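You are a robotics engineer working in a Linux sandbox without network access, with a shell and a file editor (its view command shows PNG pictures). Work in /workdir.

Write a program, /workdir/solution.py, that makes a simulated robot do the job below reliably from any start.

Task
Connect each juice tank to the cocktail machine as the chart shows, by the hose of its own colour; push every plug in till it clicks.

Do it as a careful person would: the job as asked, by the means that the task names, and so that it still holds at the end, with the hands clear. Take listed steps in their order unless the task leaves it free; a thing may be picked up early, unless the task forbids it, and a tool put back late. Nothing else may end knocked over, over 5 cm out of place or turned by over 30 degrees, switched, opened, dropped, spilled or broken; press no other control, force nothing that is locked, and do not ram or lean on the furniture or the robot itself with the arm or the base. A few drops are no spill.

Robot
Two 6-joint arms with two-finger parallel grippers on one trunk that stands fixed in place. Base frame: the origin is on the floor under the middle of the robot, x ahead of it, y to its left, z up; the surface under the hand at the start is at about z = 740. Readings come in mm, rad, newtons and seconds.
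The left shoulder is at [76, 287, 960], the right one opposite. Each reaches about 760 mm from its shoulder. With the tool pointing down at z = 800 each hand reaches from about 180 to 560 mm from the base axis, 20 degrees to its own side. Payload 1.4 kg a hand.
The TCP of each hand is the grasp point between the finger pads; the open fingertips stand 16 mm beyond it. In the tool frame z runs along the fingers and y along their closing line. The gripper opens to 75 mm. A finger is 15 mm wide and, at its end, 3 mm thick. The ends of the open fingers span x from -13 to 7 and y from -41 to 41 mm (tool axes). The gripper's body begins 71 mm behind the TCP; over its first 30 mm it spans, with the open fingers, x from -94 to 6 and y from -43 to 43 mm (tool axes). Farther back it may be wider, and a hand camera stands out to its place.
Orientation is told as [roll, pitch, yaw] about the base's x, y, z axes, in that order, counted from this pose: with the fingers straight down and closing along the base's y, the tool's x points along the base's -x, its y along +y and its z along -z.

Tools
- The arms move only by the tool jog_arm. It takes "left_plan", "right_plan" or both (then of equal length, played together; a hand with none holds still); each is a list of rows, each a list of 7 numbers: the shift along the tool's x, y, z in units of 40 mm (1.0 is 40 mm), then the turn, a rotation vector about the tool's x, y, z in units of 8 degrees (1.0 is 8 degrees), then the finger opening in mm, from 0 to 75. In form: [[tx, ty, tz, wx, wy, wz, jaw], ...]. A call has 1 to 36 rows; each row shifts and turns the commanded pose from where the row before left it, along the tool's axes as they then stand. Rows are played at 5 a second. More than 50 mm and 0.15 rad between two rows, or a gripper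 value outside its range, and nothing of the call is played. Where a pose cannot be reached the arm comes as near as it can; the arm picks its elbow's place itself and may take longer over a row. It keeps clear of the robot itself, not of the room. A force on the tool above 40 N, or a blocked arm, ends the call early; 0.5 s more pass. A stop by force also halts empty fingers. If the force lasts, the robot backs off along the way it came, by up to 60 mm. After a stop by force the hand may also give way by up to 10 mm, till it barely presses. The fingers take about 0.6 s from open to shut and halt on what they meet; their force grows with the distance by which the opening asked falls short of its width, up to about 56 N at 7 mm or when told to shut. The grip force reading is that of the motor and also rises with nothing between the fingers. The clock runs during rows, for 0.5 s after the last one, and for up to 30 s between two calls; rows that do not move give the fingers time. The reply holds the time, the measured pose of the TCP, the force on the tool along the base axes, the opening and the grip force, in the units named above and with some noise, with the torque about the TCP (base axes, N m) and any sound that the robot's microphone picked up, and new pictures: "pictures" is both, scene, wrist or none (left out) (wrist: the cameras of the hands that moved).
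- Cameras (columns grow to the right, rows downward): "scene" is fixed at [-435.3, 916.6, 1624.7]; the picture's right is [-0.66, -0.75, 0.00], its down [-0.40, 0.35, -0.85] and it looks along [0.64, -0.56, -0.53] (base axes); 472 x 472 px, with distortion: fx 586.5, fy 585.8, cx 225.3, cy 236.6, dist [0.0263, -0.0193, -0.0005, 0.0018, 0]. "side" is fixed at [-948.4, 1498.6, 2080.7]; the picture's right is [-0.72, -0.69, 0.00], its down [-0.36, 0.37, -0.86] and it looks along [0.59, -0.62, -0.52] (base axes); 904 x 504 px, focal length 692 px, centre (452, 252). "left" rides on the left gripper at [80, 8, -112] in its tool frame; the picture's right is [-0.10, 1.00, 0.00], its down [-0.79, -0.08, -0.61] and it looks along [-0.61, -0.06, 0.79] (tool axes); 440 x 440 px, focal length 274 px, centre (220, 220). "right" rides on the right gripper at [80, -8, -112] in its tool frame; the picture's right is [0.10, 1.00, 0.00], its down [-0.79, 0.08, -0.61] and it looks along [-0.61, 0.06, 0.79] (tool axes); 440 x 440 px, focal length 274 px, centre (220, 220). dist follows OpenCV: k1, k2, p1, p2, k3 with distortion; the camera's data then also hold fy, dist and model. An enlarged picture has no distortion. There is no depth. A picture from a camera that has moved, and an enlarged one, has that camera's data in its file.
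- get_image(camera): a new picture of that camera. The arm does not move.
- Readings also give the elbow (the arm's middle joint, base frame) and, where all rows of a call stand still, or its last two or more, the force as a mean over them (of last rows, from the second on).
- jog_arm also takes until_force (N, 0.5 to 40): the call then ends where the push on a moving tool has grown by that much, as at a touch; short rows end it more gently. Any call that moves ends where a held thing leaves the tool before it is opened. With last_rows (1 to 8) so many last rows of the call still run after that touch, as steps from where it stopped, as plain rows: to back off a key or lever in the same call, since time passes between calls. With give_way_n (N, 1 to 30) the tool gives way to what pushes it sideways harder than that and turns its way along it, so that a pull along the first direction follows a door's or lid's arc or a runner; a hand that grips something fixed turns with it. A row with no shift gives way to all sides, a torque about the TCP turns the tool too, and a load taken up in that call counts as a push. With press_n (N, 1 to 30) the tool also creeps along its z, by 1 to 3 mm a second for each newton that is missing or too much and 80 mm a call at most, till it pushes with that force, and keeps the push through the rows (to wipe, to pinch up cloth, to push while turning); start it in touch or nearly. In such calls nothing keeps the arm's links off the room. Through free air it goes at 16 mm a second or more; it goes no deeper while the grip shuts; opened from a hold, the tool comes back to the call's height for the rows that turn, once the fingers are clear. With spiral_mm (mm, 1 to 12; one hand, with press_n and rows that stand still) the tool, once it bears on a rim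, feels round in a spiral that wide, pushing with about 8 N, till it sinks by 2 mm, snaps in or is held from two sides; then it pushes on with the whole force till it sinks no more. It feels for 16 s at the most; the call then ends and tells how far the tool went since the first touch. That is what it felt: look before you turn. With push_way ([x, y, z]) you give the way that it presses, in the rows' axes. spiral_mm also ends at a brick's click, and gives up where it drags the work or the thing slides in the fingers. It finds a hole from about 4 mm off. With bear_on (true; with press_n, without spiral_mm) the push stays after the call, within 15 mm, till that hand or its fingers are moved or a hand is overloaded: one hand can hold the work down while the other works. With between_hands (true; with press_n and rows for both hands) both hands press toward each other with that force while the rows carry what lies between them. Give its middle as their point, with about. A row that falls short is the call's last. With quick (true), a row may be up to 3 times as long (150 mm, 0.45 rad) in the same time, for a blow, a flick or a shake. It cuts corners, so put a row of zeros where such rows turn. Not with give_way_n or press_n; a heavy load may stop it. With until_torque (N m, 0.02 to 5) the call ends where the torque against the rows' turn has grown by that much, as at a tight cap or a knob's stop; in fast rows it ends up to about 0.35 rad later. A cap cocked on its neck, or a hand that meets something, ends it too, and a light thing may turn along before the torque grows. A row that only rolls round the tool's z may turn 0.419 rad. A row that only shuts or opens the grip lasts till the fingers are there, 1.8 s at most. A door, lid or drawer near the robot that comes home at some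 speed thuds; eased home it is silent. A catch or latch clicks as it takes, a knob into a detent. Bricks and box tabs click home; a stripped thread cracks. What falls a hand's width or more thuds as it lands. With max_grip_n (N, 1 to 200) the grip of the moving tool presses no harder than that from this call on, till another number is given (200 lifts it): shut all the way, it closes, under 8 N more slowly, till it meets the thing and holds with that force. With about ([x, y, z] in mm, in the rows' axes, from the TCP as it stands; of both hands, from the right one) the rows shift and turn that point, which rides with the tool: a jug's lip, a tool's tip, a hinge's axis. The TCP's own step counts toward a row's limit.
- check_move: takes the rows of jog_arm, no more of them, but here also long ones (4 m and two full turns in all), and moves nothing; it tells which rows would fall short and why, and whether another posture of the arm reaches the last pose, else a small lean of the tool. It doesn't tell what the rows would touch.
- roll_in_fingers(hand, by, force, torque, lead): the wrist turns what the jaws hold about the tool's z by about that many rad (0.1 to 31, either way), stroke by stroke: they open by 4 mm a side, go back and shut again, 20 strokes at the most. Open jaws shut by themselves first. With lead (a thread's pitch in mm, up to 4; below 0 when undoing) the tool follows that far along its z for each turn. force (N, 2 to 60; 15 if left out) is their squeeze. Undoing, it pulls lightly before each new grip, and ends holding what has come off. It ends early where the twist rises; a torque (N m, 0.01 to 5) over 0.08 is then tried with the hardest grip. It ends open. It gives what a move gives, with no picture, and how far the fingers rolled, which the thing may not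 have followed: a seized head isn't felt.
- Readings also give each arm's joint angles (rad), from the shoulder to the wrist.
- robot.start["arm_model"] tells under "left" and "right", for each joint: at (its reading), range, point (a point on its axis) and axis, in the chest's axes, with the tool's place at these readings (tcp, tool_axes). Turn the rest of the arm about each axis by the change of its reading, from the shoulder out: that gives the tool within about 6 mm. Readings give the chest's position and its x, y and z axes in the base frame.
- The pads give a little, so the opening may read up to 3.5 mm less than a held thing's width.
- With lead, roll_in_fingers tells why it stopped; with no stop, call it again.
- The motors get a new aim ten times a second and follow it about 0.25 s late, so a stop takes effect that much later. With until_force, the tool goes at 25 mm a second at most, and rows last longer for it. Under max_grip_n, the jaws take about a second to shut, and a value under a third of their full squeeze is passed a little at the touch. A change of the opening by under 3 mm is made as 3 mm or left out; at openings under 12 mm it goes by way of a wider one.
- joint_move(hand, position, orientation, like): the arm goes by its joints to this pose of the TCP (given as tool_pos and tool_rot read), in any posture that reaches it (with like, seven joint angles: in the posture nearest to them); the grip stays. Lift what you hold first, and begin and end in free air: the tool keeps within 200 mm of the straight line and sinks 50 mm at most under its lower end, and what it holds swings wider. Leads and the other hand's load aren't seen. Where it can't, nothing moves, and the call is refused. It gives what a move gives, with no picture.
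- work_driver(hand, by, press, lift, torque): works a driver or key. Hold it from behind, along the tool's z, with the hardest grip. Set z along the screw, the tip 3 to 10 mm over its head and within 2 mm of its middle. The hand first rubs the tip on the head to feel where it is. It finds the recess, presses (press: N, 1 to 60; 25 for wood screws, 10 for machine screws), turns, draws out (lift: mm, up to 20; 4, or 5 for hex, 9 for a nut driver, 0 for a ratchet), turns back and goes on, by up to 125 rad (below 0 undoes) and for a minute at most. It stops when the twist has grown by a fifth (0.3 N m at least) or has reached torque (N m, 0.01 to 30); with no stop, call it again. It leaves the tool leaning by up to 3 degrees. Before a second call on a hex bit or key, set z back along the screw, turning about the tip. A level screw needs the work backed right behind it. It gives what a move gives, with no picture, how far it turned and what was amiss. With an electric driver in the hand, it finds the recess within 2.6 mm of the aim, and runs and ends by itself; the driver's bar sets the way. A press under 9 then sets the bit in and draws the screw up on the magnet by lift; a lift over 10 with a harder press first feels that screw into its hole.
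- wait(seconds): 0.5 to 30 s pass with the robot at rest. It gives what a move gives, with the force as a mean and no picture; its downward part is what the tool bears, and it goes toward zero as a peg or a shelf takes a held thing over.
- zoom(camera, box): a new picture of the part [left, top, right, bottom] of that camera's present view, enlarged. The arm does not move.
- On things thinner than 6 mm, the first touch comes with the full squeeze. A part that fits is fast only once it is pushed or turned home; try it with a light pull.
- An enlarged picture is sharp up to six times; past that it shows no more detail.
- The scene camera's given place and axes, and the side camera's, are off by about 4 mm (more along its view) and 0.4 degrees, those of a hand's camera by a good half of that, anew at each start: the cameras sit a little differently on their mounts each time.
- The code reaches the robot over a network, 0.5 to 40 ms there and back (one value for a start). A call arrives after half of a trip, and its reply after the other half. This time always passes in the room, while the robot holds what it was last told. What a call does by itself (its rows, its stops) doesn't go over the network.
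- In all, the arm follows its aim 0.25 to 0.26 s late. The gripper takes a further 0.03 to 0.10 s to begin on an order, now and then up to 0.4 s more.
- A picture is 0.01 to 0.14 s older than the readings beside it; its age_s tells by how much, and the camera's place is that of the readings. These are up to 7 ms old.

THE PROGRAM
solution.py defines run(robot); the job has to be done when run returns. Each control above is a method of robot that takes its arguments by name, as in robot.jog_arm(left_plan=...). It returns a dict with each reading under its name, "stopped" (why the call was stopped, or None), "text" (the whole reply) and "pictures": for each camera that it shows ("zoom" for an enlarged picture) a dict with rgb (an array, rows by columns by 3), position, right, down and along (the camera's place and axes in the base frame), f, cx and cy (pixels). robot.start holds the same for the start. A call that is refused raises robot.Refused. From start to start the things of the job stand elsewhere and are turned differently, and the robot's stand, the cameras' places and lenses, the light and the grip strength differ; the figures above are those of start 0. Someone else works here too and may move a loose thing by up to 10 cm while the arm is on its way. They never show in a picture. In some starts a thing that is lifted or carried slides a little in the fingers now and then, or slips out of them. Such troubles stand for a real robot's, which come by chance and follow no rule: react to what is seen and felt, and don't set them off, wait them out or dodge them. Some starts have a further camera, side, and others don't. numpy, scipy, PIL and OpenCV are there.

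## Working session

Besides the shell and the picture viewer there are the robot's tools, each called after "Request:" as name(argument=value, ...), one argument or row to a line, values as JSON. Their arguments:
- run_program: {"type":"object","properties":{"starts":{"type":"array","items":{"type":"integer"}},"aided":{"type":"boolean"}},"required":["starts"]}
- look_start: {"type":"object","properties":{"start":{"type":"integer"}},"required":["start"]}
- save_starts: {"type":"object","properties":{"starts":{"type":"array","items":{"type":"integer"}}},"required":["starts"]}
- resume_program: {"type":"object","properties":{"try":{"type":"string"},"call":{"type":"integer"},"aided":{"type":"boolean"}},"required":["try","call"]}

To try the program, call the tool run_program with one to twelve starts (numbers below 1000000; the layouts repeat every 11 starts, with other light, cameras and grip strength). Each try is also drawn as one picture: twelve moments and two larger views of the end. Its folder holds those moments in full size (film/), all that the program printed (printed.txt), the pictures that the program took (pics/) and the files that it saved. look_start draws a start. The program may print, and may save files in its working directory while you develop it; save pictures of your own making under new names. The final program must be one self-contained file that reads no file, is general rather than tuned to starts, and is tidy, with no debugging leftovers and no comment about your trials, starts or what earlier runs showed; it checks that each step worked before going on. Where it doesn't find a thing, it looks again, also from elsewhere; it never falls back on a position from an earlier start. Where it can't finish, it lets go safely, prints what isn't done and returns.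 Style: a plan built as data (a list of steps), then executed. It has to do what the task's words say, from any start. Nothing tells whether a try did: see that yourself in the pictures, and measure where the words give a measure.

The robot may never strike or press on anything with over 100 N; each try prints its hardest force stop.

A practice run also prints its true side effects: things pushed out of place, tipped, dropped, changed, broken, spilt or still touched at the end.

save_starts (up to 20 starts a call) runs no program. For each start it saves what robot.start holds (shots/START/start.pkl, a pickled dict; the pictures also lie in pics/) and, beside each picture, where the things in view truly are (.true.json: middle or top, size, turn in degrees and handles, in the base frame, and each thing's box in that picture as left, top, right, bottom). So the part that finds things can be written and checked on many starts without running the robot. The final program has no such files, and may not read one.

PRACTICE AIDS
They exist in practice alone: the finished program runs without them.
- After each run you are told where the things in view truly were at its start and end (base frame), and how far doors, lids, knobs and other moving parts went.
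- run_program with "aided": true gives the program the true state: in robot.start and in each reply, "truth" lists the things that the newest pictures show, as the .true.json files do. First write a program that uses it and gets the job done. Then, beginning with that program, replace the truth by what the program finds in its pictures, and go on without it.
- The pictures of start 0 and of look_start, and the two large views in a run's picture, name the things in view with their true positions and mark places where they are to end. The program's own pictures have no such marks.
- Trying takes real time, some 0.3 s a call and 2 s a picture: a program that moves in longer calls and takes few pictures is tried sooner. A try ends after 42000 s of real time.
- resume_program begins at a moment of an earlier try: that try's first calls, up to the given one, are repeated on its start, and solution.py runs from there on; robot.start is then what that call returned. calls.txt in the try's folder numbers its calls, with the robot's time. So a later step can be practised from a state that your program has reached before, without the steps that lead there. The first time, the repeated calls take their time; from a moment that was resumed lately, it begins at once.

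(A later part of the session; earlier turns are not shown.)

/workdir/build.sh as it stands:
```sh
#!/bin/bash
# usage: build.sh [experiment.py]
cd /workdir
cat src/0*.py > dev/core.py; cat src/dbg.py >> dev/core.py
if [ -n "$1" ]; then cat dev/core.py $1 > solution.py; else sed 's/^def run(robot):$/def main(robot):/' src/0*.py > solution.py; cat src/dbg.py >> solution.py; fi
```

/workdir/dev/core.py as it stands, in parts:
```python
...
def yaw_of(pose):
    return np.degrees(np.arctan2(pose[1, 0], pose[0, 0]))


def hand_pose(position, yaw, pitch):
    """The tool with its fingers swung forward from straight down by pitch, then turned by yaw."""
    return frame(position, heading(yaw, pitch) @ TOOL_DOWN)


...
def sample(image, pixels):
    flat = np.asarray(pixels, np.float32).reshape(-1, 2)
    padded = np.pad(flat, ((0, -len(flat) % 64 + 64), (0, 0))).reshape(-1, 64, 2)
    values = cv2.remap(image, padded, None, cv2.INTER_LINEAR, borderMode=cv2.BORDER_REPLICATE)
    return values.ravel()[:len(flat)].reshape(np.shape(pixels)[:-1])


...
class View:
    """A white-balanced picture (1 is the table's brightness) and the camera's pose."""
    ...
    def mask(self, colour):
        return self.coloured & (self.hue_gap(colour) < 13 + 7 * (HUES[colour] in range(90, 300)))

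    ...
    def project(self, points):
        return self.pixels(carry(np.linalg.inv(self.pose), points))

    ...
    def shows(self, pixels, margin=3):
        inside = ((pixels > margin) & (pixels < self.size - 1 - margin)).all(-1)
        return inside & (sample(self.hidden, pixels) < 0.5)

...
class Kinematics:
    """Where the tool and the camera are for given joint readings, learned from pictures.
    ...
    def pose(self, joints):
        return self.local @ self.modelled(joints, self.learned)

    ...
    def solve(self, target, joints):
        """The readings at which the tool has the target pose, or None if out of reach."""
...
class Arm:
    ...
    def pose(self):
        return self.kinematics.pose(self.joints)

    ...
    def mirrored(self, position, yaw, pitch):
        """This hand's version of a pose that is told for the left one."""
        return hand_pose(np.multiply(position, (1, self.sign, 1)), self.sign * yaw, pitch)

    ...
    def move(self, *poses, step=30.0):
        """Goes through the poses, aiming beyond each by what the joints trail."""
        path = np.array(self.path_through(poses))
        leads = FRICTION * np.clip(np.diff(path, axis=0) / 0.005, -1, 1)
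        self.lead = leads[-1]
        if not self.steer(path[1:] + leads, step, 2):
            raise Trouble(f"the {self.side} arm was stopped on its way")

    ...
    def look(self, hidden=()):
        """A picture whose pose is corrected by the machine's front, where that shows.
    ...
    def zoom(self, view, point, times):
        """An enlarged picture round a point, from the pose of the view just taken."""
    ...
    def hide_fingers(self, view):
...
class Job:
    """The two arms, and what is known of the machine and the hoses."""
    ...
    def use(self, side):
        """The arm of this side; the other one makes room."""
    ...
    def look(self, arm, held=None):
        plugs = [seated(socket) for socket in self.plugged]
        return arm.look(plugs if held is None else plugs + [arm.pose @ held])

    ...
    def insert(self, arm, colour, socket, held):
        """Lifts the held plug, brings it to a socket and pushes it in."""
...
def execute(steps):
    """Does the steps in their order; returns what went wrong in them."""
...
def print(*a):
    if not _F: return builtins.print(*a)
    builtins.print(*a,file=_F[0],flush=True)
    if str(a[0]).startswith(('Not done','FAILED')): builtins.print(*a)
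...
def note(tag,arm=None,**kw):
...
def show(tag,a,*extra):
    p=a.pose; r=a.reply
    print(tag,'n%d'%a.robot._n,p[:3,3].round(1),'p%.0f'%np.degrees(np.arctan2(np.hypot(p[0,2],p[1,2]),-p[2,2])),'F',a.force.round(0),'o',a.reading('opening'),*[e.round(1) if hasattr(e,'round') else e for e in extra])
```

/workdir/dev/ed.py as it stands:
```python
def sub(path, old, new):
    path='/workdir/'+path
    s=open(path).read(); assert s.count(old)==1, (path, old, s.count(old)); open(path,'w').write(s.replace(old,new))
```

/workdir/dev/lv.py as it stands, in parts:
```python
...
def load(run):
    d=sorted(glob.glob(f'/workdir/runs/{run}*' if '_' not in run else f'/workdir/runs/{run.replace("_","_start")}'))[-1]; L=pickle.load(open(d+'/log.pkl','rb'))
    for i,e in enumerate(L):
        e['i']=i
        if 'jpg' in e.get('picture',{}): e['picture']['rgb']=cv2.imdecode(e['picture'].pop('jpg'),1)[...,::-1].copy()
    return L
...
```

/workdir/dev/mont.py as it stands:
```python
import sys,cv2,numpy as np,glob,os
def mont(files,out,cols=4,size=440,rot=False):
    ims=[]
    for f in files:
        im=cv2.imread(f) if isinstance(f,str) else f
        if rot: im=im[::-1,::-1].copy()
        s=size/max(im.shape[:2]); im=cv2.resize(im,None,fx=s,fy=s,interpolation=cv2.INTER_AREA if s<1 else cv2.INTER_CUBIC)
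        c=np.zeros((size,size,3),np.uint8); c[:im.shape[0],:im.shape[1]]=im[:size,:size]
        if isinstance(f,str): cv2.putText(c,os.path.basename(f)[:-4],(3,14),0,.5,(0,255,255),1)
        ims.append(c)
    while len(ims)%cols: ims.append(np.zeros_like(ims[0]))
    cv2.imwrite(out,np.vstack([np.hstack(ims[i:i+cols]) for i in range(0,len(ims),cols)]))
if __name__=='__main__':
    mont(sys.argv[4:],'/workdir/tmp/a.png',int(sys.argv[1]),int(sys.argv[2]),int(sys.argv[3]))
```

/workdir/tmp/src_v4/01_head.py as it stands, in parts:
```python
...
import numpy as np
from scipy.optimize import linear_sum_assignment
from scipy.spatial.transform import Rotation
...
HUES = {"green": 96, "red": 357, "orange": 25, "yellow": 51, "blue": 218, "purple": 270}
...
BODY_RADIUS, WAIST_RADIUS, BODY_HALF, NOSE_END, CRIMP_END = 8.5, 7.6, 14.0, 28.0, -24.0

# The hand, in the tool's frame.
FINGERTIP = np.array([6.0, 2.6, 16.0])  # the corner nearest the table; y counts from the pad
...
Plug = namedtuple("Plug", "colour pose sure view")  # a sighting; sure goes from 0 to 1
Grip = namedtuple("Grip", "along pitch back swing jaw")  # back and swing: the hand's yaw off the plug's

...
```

```bash
cd /workdir && cat > dev/t19.py <<'E'
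import sys
sys.path.insert(0,'/workdir/dev')
from lv import load
from core import *
for s in (0,1,3,4,6,8,9):
  L=load(f'020_{s}'); out=[]
  for side,sg in (('left',1),('right',-1)):
    k=Kinematics(L[0]['start'],side); e=[e for e in L if e.get('side')==side][-1]; k.learned=e['learned']
    for y in (-20,20,240,300):
        zs=[z for z in range(220,330,5) if k.solve(hand_pose((-205,sg*y,z),6*sg,0),e['joints']) is not None]
        out.append(max(zs) if zs else None)
  print(s,out)
E
python3 dev/t19.py
cat > tmp/x20.py <<'E'

def main(robot):
    job = Job(robot)
    execute([(job.learn, "right"), (job.learn, "left")])
    for side, y in (("left",240),("left",20),("right",240)):
        arm = job.use(side)
        try:
            arm.move(arm.mirrored((-205, y, 250), 6, 0))
        except Trouble as t:
            builtins.print(t)
        view = job.look(arm); show("survey", arm, view.located)
        for box in ([0,0,220,220],[220,0,440,220]):
            picture = robot.zoom(camera=side, box=box)["pictures"]["zoom"]
            close = View(picture, view.white, view.pose); arm.hide_fingers(close)
            note("zoom", arm, view=close, picture=picture)
E
./build.sh tmp/x20.py
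```

```text
0 [230, 245, 275, 275, 270, 280, 290, 290]
1 [240, 260, 285, 285, 255, 270, 290, 285]
3 [245, 260, 275, 275, 230, 250, 275, 275]
4 [265, 280, 285, 285, 240, 255, 285, 285]
6 [245, 260, 280, 280, 250, 265, 285, 285]
8 [245, 260, 280, 275, 260, 275, 290, 290]
9 [245, 260, 285, 285, 270, 280, 285, 285]
```

```bash
cd /workdir && sed -i 's/for y in (-20,20,240,300)/for y in (50,70,90,300)/' dev/t19.py && python3 dev/t19.py && sed -i 's/("left",20)/("right",70)/; s/y, 250), 6/y, 255), 6/' tmp/x20.py && ./build.sh tmp/x20.py
```

```text
0 [255, 260, 265, 275, 285, 290, 290, 290]
1 [265, 270, 275, 285, 275, 280, 285, 285]
3 [265, 270, 270, 275, 260, 265, 265, 275]
4 [285, 285, 290, 285, 265, 270, 275, 285]
6 [270, 275, 275, 280, 275, 275, 280, 285]
8 [270, 270, 275, 275, 280, 285, 285, 290]
9 [270, 275, 280, 285, 285, 285, 285, 285]
```

Request:
run_program(
  starts=[0,1,3,4,6,8],
  aided=true,
)

```text
start 0: the program ran to its end; ended at 63 s after 60 calls; force stops 0; side effects: none; picture: runs/021_start0/film.png
truly, at the start (base frame, mm): green hose middle [289.0, 388.0, 744.0]; green hose plug middle [406.0, 392.0, 748.0], turned -103.0 degrees; green hose plug middle [393.0, 334.0, 748.0], turned -103.0 degrees; red hose middle [295.0, 146.0, 746.0]; red hose plug middle [394.0, 209.0, 748.0], turned -72.0 degrees; red hose plug middle [412.0, 150.0, 748.0], turned -74.0 degrees; orange hose middle [296.0, 66.0, 746.0]; orange hose plug middle [410.0, 44.0, 749.0], turned -115.0 degrees; orange hose plug middle [389.0, -6.0, 748.0], turned -114.0 degrees; yellow hose middle [275.0, -219.0, 751.0]; yellow hose plug middle [389.0, -182.0, 750.0], turned -55.0 degrees; yellow hose plug middle [343.0, -117.0, 748.0], turned -49.0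 degrees; blue hose middle [262.0, -259.0, 744.0]; blue hose plug middle [378.0, -278.0, 748.0], turned -84.0 degrees; blue hose plug middle [372.0, -223.0, 749.0], turned -86.0 degrees; purple hose middle [258.0, -395.0, 744.0]
truly, at the end (base frame, mm): green hose middle [289.0, 388.0, 744.0]; green hose plug middle [406.0, 392.0, 748.0], turned -103.0 degrees; green hose plug middle [393.0, 334.0, 748.0], turned -103.0 degrees; red hose middle [295.0, 146.0, 746.0]; red hose plug middle [394.0, 209.0, 748.0], turned -72.0 degrees; red hose plug middle [412.0, 150.0, 748.0], turned -74.0 degrees; orange hose middle [296.0, 66.0, 746.0]; orange hose plug middle [410.0, 44.0, 749.0], turned -115.0 degrees; orange hose plug middle [389.0, -6.0, 748.0], turned -114.0 degrees; yellow hose middle [275.0, -219.0, 751.0]; yellow hose plug middle [389.0, -182.0, 750.0], turned -55.0 degrees; yellow hose plug middle [343.0, -117.0, 748.0], turned -49.0 degrees; blue hose middle [262.0, -259.0, 744.0]; blue hose plug middle [378.0, -278.0, 748.0], turned -84.0 degrees; blue hose plug middle [372.0, -223.0, 749.0], turned -86.0 degrees; purple hose middle [258.0, -395.0, 744.0]

start 1: the program ran to its end; ended at 62 s after 60 calls; force stops 0; side effects: none; picture: runs/021_start1/film.png
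truly, at the start (base frame, mm): green hose middle [253.0, 306.0, 744.0]; green hose plug middle [368.0, 330.0, 748.0], turned -93.0 degrees; green hose plug middle [365.0, 271.0, 748.0], turned -93.0 degrees; red hose middle [281.0, 180.0, 746.0]; red hose plug middle [389.0, 204.0, 748.0], turned -92.0 degrees; red hose plug middle [395.0, 182.0, 749.0], turned -76.0 degrees; orange hose middle [304.0, 89.0, 744.0]; orange hose plug middle [419.0, 105.0, 748.0], turned -97.0 degrees; orange hose plug middle [415.0, 48.0, 748.0], turned -96.0 degrees; yellow hose middle [329.0, 33.0, 751.0]; yellow hose plug middle [429.0, -19.0, 749.0], turned 54.0 degrees; yellow hose plug middle [428.0, 11.0, 750.0], turned 88.0 degrees; blue hose middle [269.0, -161.0, 744.0]; blue hose plug middle [373.0, -221.0, 748.0], turned -106.0 degrees; blue hose plug middle [380.0, -168.0, 748.0], turned -111.0 degrees; purple hose middle [281.0, -337.0, 744.0]
truly, at the end (base frame, mm): green hose middle [253.0, 306.0, 744.0]; green hose plug middle [368.0, 330.0, 748.0], turned -93.0 degrees; green hose plug middle [365.0, 271.0, 748.0], turned -93.0 degrees; red hose middle [281.0, 180.0, 746.0]; red hose plug middle [389.0, 204.0, 748.0], turned -92.0 degrees; red hose plug middle [395.0, 182.0, 749.0], turned -76.0 degrees; orange hose middle [304.0, 89.0, 744.0]; orange hose plug middle [419.0, 105.0, 748.0], turned -97.0 degrees; orange hose plug middle [415.0, 48.0, 748.0], turned -96.0 degrees; yellow hose middle [329.0, 33.0, 751.0]; yellow hose plug middle [429.0, -19.0, 749.0], turned 54.0 degrees; yellow hose plug middle [428.0, 11.0, 750.0], turned 88.0 degrees; blue hose middle [269.0, -161.0, 744.0]; blue hose plug middle [373.0, -221.0, 748.0], turned -106.0 degrees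; blue hose plug middle [380.0, -168.0, 748.0], turned -111.0 degrees; purple hose middle [281.0, -337.0, 744.0]

start 3: the program ran to its end; ended at 63 s after 60 calls; force stops 0; side effects: none; picture: runs/021_start3/film.png
truly, at the start (base frame, mm): green hose middle [297.0, 370.0, 744.0]; green hose plug middle [403.0, 420.0, 748.0], turned -79.0 degrees; green hose plug middle [414.0, 361.0, 748.0], turned -79.0 degrees; red hose middle [277.0, 157.0, 744.0]; red hose plug middle [375.0, 221.0, 748.0], turned -72.0 degrees; red hose plug middle [394.0, 164.0, 748.0], turned -72.0 degrees; orange hose middle [301.0, 19.0, 744.0]; orange hose plug middle [397.0, 87.0, 748.0], turned -70.0 degrees; orange hose plug middle [418.0, 31.0, 748.0], turned -70.0 degrees; yellow hose middle [281.0, -97.0, 744.0]; yellow hose plug middle [398.0, -103.0, 748.0], turned -79.0 degrees; yellow hose plug middle [387.0, -45.0, 748.0], turned -79.0 degrees; blue hose middle [286.0, -235.0, 746.0]; blue hose plug middle [363.0, -153.0, 749.0], turned -28.0 degrees; blue hose plug middle [338.0, -136.0, 748.0], turned -43.0 degrees; purple hose middle [284.0, -269.0, 746.0]
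truly, at the end (base frame, mm): green hose middle [297.0, 370.0, 744.0]; green hose plug middle [403.0, 420.0, 748.0], turned -79.0 degrees; green hose plug middle [414.0, 361.0, 748.0], turned -79.0 degrees; red hose middle [277.0, 157.0, 744.0]; red hose plug middle [375.0, 221.0, 748.0], turned -72.0 degrees; red hose plug middle [394.0, 164.0, 748.0], turned -72.0 degrees; orange hose middle [301.0, 19.0, 744.0]; orange hose plug middle [397.0, 87.0, 748.0], turned -70.0 degrees; orange hose plug middle [418.0, 31.0, 748.0], turned -70.0 degrees; yellow hose middle [281.0, -97.0, 744.0]; yellow hose plug middle [398.0, -103.0, 748.0], turned -79.0 degrees; yellow hose plug middle [387.0, -45.0, 748.0], turned -79.0 degrees; blue hose middle [286.0, -235.0, 746.0]; blue hose plug middle [363.0, -153.0, 749.0], turned -28.0 degrees; blue hose plug middle [338.0, -136.0, 748.0], turned -43.0 degrees; purple hose middle [284.0, -269.0, 746.0]

start 4: the program ran to its end; ended at 64 s after 60 calls; force stops 0; side effects: none; picture: runs/021_start4/film.png
truly, at the start (base frame, mm): green hose middle [276.0, 410.0, 744.0]; green hose plug middle [394.0, 403.0, 748.0], turned -108.0 degrees; green hose plug middle [375.0, 346.0, 748.0], turned -108.0 degrees; red hose middle [276.0, 170.0, 744.0]; red hose plug middle [381.0, 222.0, 748.0], turned -78.0 degrees; red hose plug middle [393.0, 164.0, 748.0], turned -78.0 degrees; orange hose middle [238.0, 43.0, 744.0]; orange hose plug middle [350.0, 79.0, 748.0], turned -87.0 degrees; orange hose plug middle [353.0, 20.0, 748.0], turned -87.0 degrees; yellow hose middle [285.0, -116.0, 751.0]; yellow hose plug middle [393.0, -80.0, 749.0], turned -58.0 degrees; yellow hose plug middle [375.0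, -44.0, 749.0], turned -65.0 degrees; blue hose middle [294.0, -150.0, 756.0]; blue hose plug middle [414.0, -183.0, 749.0], turned -94.0 degrees; blue hose plug middle [402.0, -115.0, 750.0], turned -90.0 degrees; purple hose middle [292.0, -212.0, 749.0]
truly, at the end (base frame, mm): green hose middle [276.0, 410.0, 744.0]; green hose plug middle [394.0, 403.0, 748.0], turned -108.0 degrees; green hose plug middle [375.0, 346.0, 748.0], turned -108.0 degrees; red hose middle [276.0, 170.0, 744.0]; red hose plug middle [381.0, 222.0, 748.0], turned -78.0 degrees; red hose plug middle [393.0, 164.0, 748.0], turned -78.0 degrees; orange hose middle [238.0, 43.0, 744.0]; orange hose plug middle [350.0, 79.0, 748.0], turned -87.0 degrees; orange hose plug middle [353.0, 20.0, 748.0], turned -87.0 degrees; yellow hose middle [285.0, -116.0, 751.0]; yellow hose plug middle [393.0, -80.0, 749.0], turned -58.0 degrees; yellow hose plug middle [375.0, -44.0, 749.0], turned -65.0 degrees; blue hose middle [294.0, -150.0, 756.0]; blue hose plug middle [414.0, -183.0, 749.0], turned -94.0 degrees; blue hose plug middle [402.0, -115.0, 750.0], turned -90.0 degrees; purple hose middle [292.0, -212.0, 749.0]

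start 6: the program ran to its end; ended at 63 s after 60 calls; force stops 0; side effects: none; picture: runs/021_start6/film.png
truly, at the start (base frame, mm): green hose middle [303.0, 379.0, 744.0]; green hose plug middle [421.0, 383.0, 748.0], turned -103.0 degrees; green hose plug middle [407.0, 325.0, 748.0], turned -103.0 degrees; red hose middle [312.0, 216.0, 744.0]; red hose plug middle [418.0, 266.0, 748.0], turned -80.0 degrees; red hose plug middle [429.0, 207.0, 748.0], turned -80.0 degrees; orange hose middle [291.0, 37.0, 744.0]; orange hose plug middle [400.0, 90.0, 748.0], turned -78.0 degrees; orange hose plug middle [404.0, 32.0, 748.0], turned -76.0 degrees; yellow hose middle [337.0, -89.0, 752.0]; yellow hose plug middle [415.0, 6.0, 749.0], turned -23.0 degrees; yellow hose plug middle [322.0, 36.0, 749.0], turned -9.0 degrees; blue hose middle [265.0, -127.0, 744.0]; blue hose plug middle [377.0, -171.0, 748.0], turned -98.0 degrees; blue hose plug middle [378.0, -111.0, 748.0], turned -98.0 degrees; purple hose middle [255.0, -334.0, 744.0]
truly, at the end (base frame, mm): green hose middle [303.0, 379.0, 744.0]; green hose plug middle [421.0, 383.0, 748.0], turned -103.0 degrees; green hose plug middle [407.0, 325.0, 748.0], turned -103.0 degrees; red hose middle [312.0, 216.0, 744.0]; red hose plug middle [418.0, 266.0, 748.0], turned -80.0 degrees; red hose plug middle [429.0, 207.0, 748.0], turned -80.0 degrees; orange hose middle [291.0, 37.0, 744.0]; orange hose plug middle [400.0, 90.0, 748.0], turned -78.0 degrees; orange hose plug middle [404.0, 32.0, 748.0], turned -76.0 degrees; yellow hose middle [337.0, -89.0, 752.0]; yellow hose plug middle [415.0, 6.0, 749.0], turned -23.0 degrees; yellow hose plug middle [322.0, 36.0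, 749.0], turned -9.0 degrees; blue hose middle [265.0, -127.0, 744.0]; blue hose plug middle [377.0, -171.0, 748.0], turned -98.0 degrees; blue hose plug middle [378.0, -111.0, 748.0], turned -98.0 degrees; purple hose middle [255.0, -334.0, 744.0]

start 8: the program ran to its end; ended at 63 s after 60 calls; force stops 0; side effects: none; picture: runs/021_start8/film.png
truly, at the start (base frame, mm): green hose middle [268.0, 338.0, 744.0]; green hose plug middle [365.0, 404.0, 748.0], turned -71.0 degrees; green hose plug middle [385.0, 347.0, 748.0], turned -71.0 degrees; red hose middle [309.0, 217.0, 747.0]; red hose plug middle [415.0, 252.0, 749.0], turned 116.0 degrees; red hose plug middle [408.0, 209.0, 751.0], turned 75.0 degrees; orange hose middle [273.0, 101.0, 744.0]; orange hose plug middle [391.0, 98.0, 748.0], turned -106.0 degrees; orange hose plug middle [375.0, 41.0, 748.0], turned -106.0 degrees; yellow hose middle [270.0, -71.0, 744.0]; yellow hose plug middle [385.0, -92.0, 748.0], turned -85.0 degrees; yellow hose plug middle [381.0, -32.0, 748.0], turned -86.0 degrees; blue hose middle [239.0, -248.0, 744.0]; blue hose plug middle [356.0, -257.0, 748.0], turned -80.0 degrees; blue hose plug middle [345.0, -198.0, 748.0], turned -80.0 degrees; purple hose middle [315.0, -260.0, 746.0]
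truly, at the end (base frame, mm): green hose middle [268.0, 338.0, 744.0]; green hose plug middle [365.0, 404.0, 748.0], turned -71.0 degrees; green hose plug middle [385.0, 347.0, 748.0], turned -71.0 degrees; red hose middle [309.0, 217.0, 747.0]; red hose plug middle [415.0, 252.0, 749.0], turned 116.0 degrees; red hose plug middle [408.0, 209.0, 751.0], turned 75.0 degrees; orange hose middle [273.0, 101.0, 744.0]; orange hose plug middle [391.0, 98.0, 748.0], turned -106.0 degrees; orange hose plug middle [375.0, 41.0, 748.0], turned -106.0 degrees; yellow hose middle [270.0, -71.0, 744.0]; yellow hose plug middle [385.0, -92.0, 748.0], turned -85.0 degrees; yellow hose plug middle [381.0, -32.0, 748.0], turned -86.0 degrees; blue hose middle [239.0, -248.0, 744.0]; blue hose plug middle [356.0, -257.0, 748.0], turned -80.0 degrees; blue hose plug middle [345.0, -198.0, 748.0], turned -80.0 degrees; purple hose middle [315.0, -260.0, 746.0]
```

```bash
cd /workdir && ./build.sh; grep -h "survey\|STOP" runs/021_start[04]/dbg.txt; cat > dev/t20.py <<'E'
import sys,time
sys.path.insert(0,'/workdir/dev')
from lv import load
from core import *
def surveys(run):
    Z=[e for e in load(run) if e['tag']=='zoom']; out=[]
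    for a,b in zip(Z[::2],Z[1::2]):
        v=View(dict(a['picture'],rgb=np.hstack([a['picture']['rgb'],b['picture']['rgb']])),a['white'],a['cam'])
        v.hidden=np.hstack([np.unpackbits(e['hidden']).reshape(440,440) for e in (a,b)]).astype('f4'); out.append(v)
    return out
if __name__=='__main__':
    ims=[surveys(f'021_{s}')[i].raw[::-1,::-1,::-1] for s,i in [(0,0),(1,1),(3,2),(4,1)]]
    cv2.imwrite('/workdir/tmp/a.png',np.vstack([np.hstack(ims[:2]),np.hstack(ims[2:])]))
E
python3 dev/t20.py
```

```text
survey n46 [-207.4  239.9  254.9] p0 F [-0.  1. -2.] o 75.0 True
survey n54 [-206.   -74.5  255. ] p1 F [-2. -2. -2.] o 75.0 True
survey n59 [-205.  -237.8  253.7] p0 F [2. 1. 2.] o 75.0 True
survey n46 [-205.5  241.   255.8] p0 F [-0. -1. -1.] o 75.0 True
survey n54 [-205.5  -75.7  256.2] p2 F [-2. -3. -2.] o 75.0 True
survey n59 [-203.5 -241.6  253.9] p0 F [2. 1. 2.] o 75.0 True
```

View /workdir/tmp/a.png

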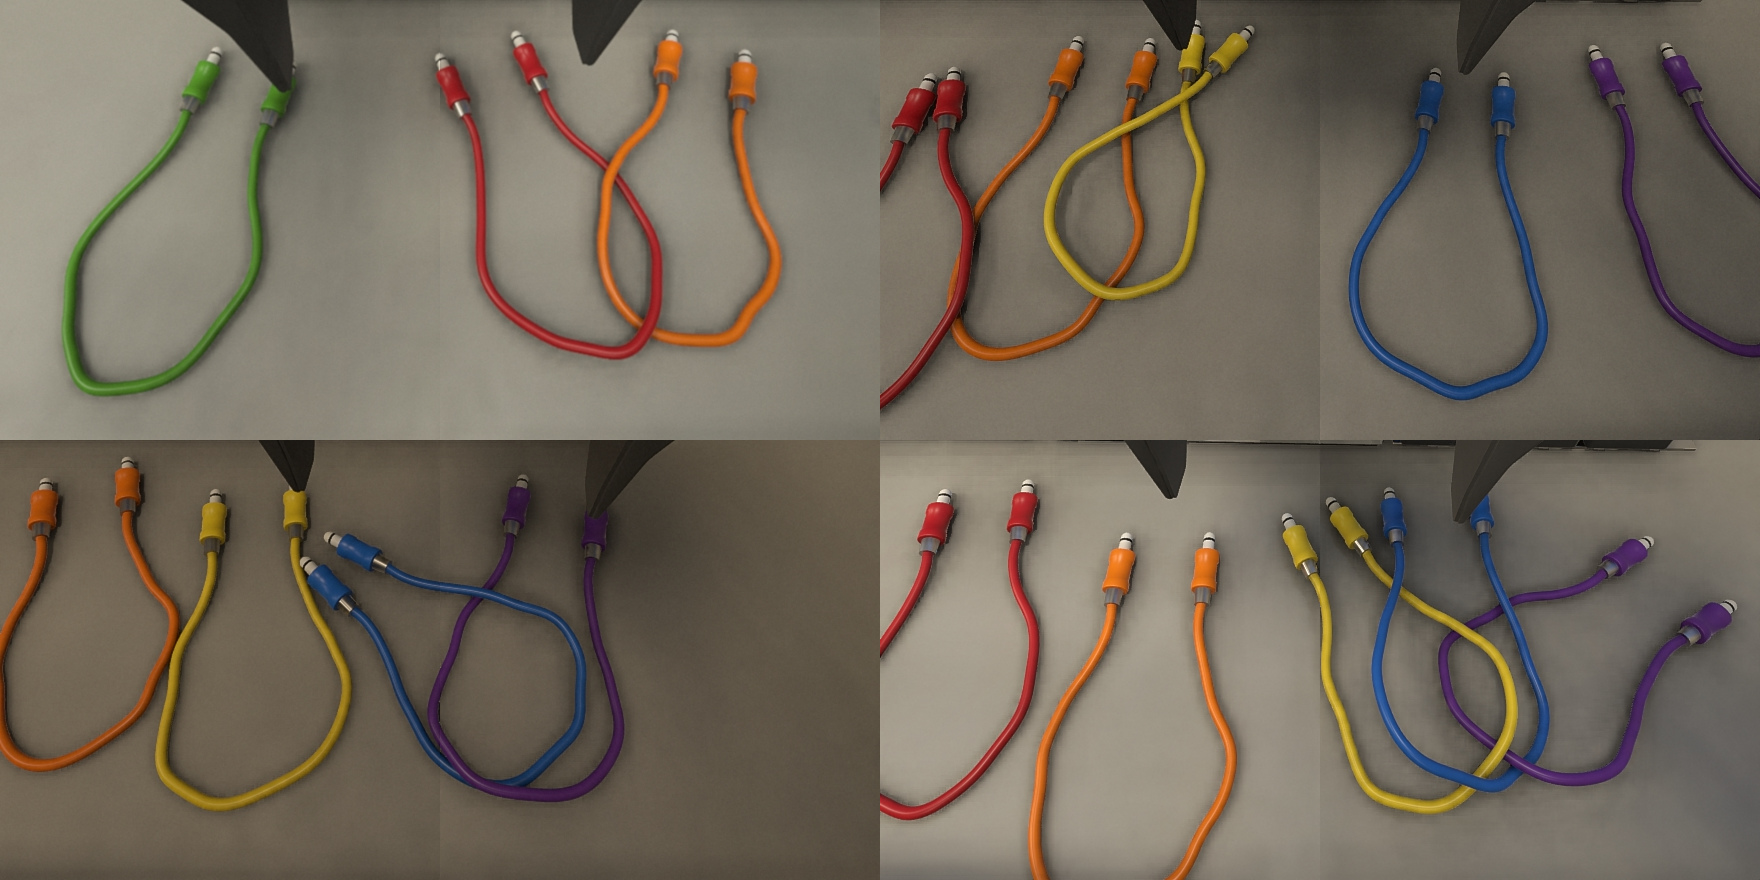

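```bash
cd /workdir && git init -q . 2>/dev/null; rm -rf .git; cat > src/05b_hoses.py <<'E'
# ---------------------------------------------------------------- loose hoses
# Places on the table are complex numbers here: x + iy.

def table_pixels(view, places):
    return view.project(np.stack([places.real, places.imag, np.full(places.shape, 6.0)], -1))


def trace(view, colour, place, way):
    """The likeliest course of a hose that leaves a plug this way, and how well the picture shows it."""
    own = cv2.GaussianBlur(view.mask(colour).astype(np.float32), (0, 0), 3)
    layer = np.maximum(own, np.float32(UNSEEN) * view.coloured)
    bends = np.radians([0, 5, -5, 12, -12, 24, -24])
    courses, scores = place + way * np.arange(0, -CRIMP_END, PACE)[None], np.zeros(1)
    while courses.shape[1] * PACE <= HOSE_LENGTH:
        ways = np.outer(courses[:, -1] - courses[:, -2], np.exp(1j * bends))
        places = courses[:, -1:] + ways
        pixels = table_pixels(view, places)
        gains = np.where(view.shows(pixels), sample(layer, pixels), UNSEEN) - 2 * bends ** 2
        scores, places, ways = (scores[:, None] + gains).ravel(), places.ravel(), ways.ravel()
        order = np.argsort(-scores)
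        cells = (places / 2).round() + 1000 * ways.round()
        kept = order[np.sort(np.unique(cells[order], return_index=True)[1])[:600]]
        courses, scores = np.c_[courses[kept // len(bends)], places[kept]], scores[kept]
    return courses[0], scores[0] / courses.shape[1]


def find_hose(view, colour):
    """The hose of this colour, followed from one of its plugs; None if neither shows."""
    traces = [trace(view, colour, complex(*plug.pose[:2, 3]), sign * np.exp(1j * np.radians(yaw_of(plug.pose))))
              for plug in find_plugs(view, colour) for sign in (1, -1)]
    if not traces:
        return None
    course, score = max(traces, key=lambda found: found[1])
    fine = course[:-1, None] + np.outer(np.diff(course), np.linspace(-1, 2, 25))
    pixels = table_pixels(view, fine)
    strength = sample(view.layer(colour), pixels)
    usual = median_filter(strength.max(1), 9, mode="nearest").clip(0.5 * np.median(strength) + 0.01)
    whole = score > 0.72
    level = np.where(view.shows(pixels).all(1) & whole, strength.min(1) / usual, np.nan)
    view.scores = getattr(view, "scores", {}) | {colour: score}  # DBG
    return Hose(colour, course, level, whole)


E
python3 - <<'E'
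import sys; sys.path.insert(0,'dev')
from ed import sub
sub('src/01_head.py','from scipy.optimize','from scipy.ndimage import median_filter\nfrom scipy.optimize')
sub('src/01_head.py','# The hand, in the','''HOSE_LENGTH, PACE = 420.0, 5.0  # from plug to plug, and the steps in which it is followed
UNSEEN = 0.35  # what a hidden piece of hose counts, where one that shows counts 1

# The hand, in the''')
sub('src/01_head.py','Grip = namedtuple','Hose = namedtuple("Hose", "colour course level whole")  # at a crossing, the higher level is on top\nGrip = namedtuple')
E
./build.sh; cat > dev/t21.py <<'E'
import sys,time
sys.path.insert(0,'/workdir/dev')
from t20 import *
for s in (0,1,3,4,6,8):
    for i,v in enumerate(surveys(f'021_{s}')):
        out=[]; t=time.time()
        for c in HUES:
            P=find_plugs(v,c); h=find_hose(v,c)
            if h is None: continue
            far=max(P,key=lambda p:abs(complex(*p.pose[:2,3])-h.course[0])); d=abs(h.course[20:]-complex(*far.pose[:2,3]))
            out.append(f"{c[0]}{len(P)} {v.scores[c]:.2f}"+(f" L{(d.argmin()+20)*5} d{d.min():.0f}" if len(P)>1 else ''))
        print(s,i,' | '.join(out),round(time.time()-t,1))
E
python3 dev/t21.py
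```

```text
0 0 g1 0.78 | r2 0.79 L420 d11 | o2 0.84 L420 d10 1.1
0 1 r2 0.63 L405 d2 | o2 0.81 L420 d14 | y2 0.85 L420 d23 | b1 0.79 | p2 0.50 L100 d125 1.8
0 2 o2 0.45 L100 d121 | y2 0.84 L420 d14 | b2 0.78 L420 d12 | p1 0.77 1.4
1 0 g2 0.51 L100 d124 | r2 0.81 L420 d16 | o2 0.78 L420 d11 | y2 0.85 L420 d4 1.7
1 1 r2 0.62 L375 d2 | o2 0.74 L420 d12 | y1 0.84 | b2 0.82 L420 d13 | p2 0.55 L100 d124 1.9
1 2 o1 0.45 | y2 0.54 L100 d85 | b2 0.82 L420 d10 | p1 0.76 1.3
3 0 g2 0.78 L420 d13 | r2 0.80 L420 d10 | o2 0.69 L415 d3 | y1 0.34 1.4
3 1 r2 0.77 L420 d7 | o2 0.83 L420 d12 | y2 0.85 L420 d14 | b2 0.78 L420 d16 | p2 0.74 L420 d10 2.1
3 2 o2 0.80 L420 d11 | y2 0.85 L420 d16 | b2 0.77 L420 d15 | p2 0.77 L420 d12 1.7
4 0 g1 0.76 | r2 0.80 L420 d10 | o2 0.55 L100 d125 | y1 0.33 1.2
4 1 r2 0.70 L415 d1 | o2 0.74 L420 d8 | y2 0.82 L420 d21 | b1 0.79 | p2 0.76 L420 d12 1.8
4 2 o2 0.54 L100 d125 | y2 0.81 L420 d7 | b2 0.81 L420 d14 | p2 0.74 L420 d9 1.6
6 0 g1 0.75 | r2 0.77 L420 d10 | o2 0.82 L420 d10 | y2 0.40 L100 d145 1.6
6 1 r1 0.54 | o2 0.81 L420 d12 | y2 0.83 L420 d21 | b2 0.80 L420 d12 | p2 0.50 L100 d125 2.0
6 2 o2 0.62 L400 d2 | y2 0.82 L420 d15 | b2 0.81 L420 d10 | p2 0.75 L420 d14 1.8
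8 0 g2 0.77 L420 d13 | r2 0.79 L420 d34 | o2 0.84 L420 d11 | y1 0.51 1.5
8 1 r2 0.53 L100 d76 | o2 0.83 L420 d10 | y2 0.84 L420 d13 | b2 0.70 L420 d5 | p1 0.75 2.0
8 2 o1 0.38 | y2 0.84 L420 d13 | b2 0.52 L100 d124 | p2 0.77 L420 d12 1.6
```

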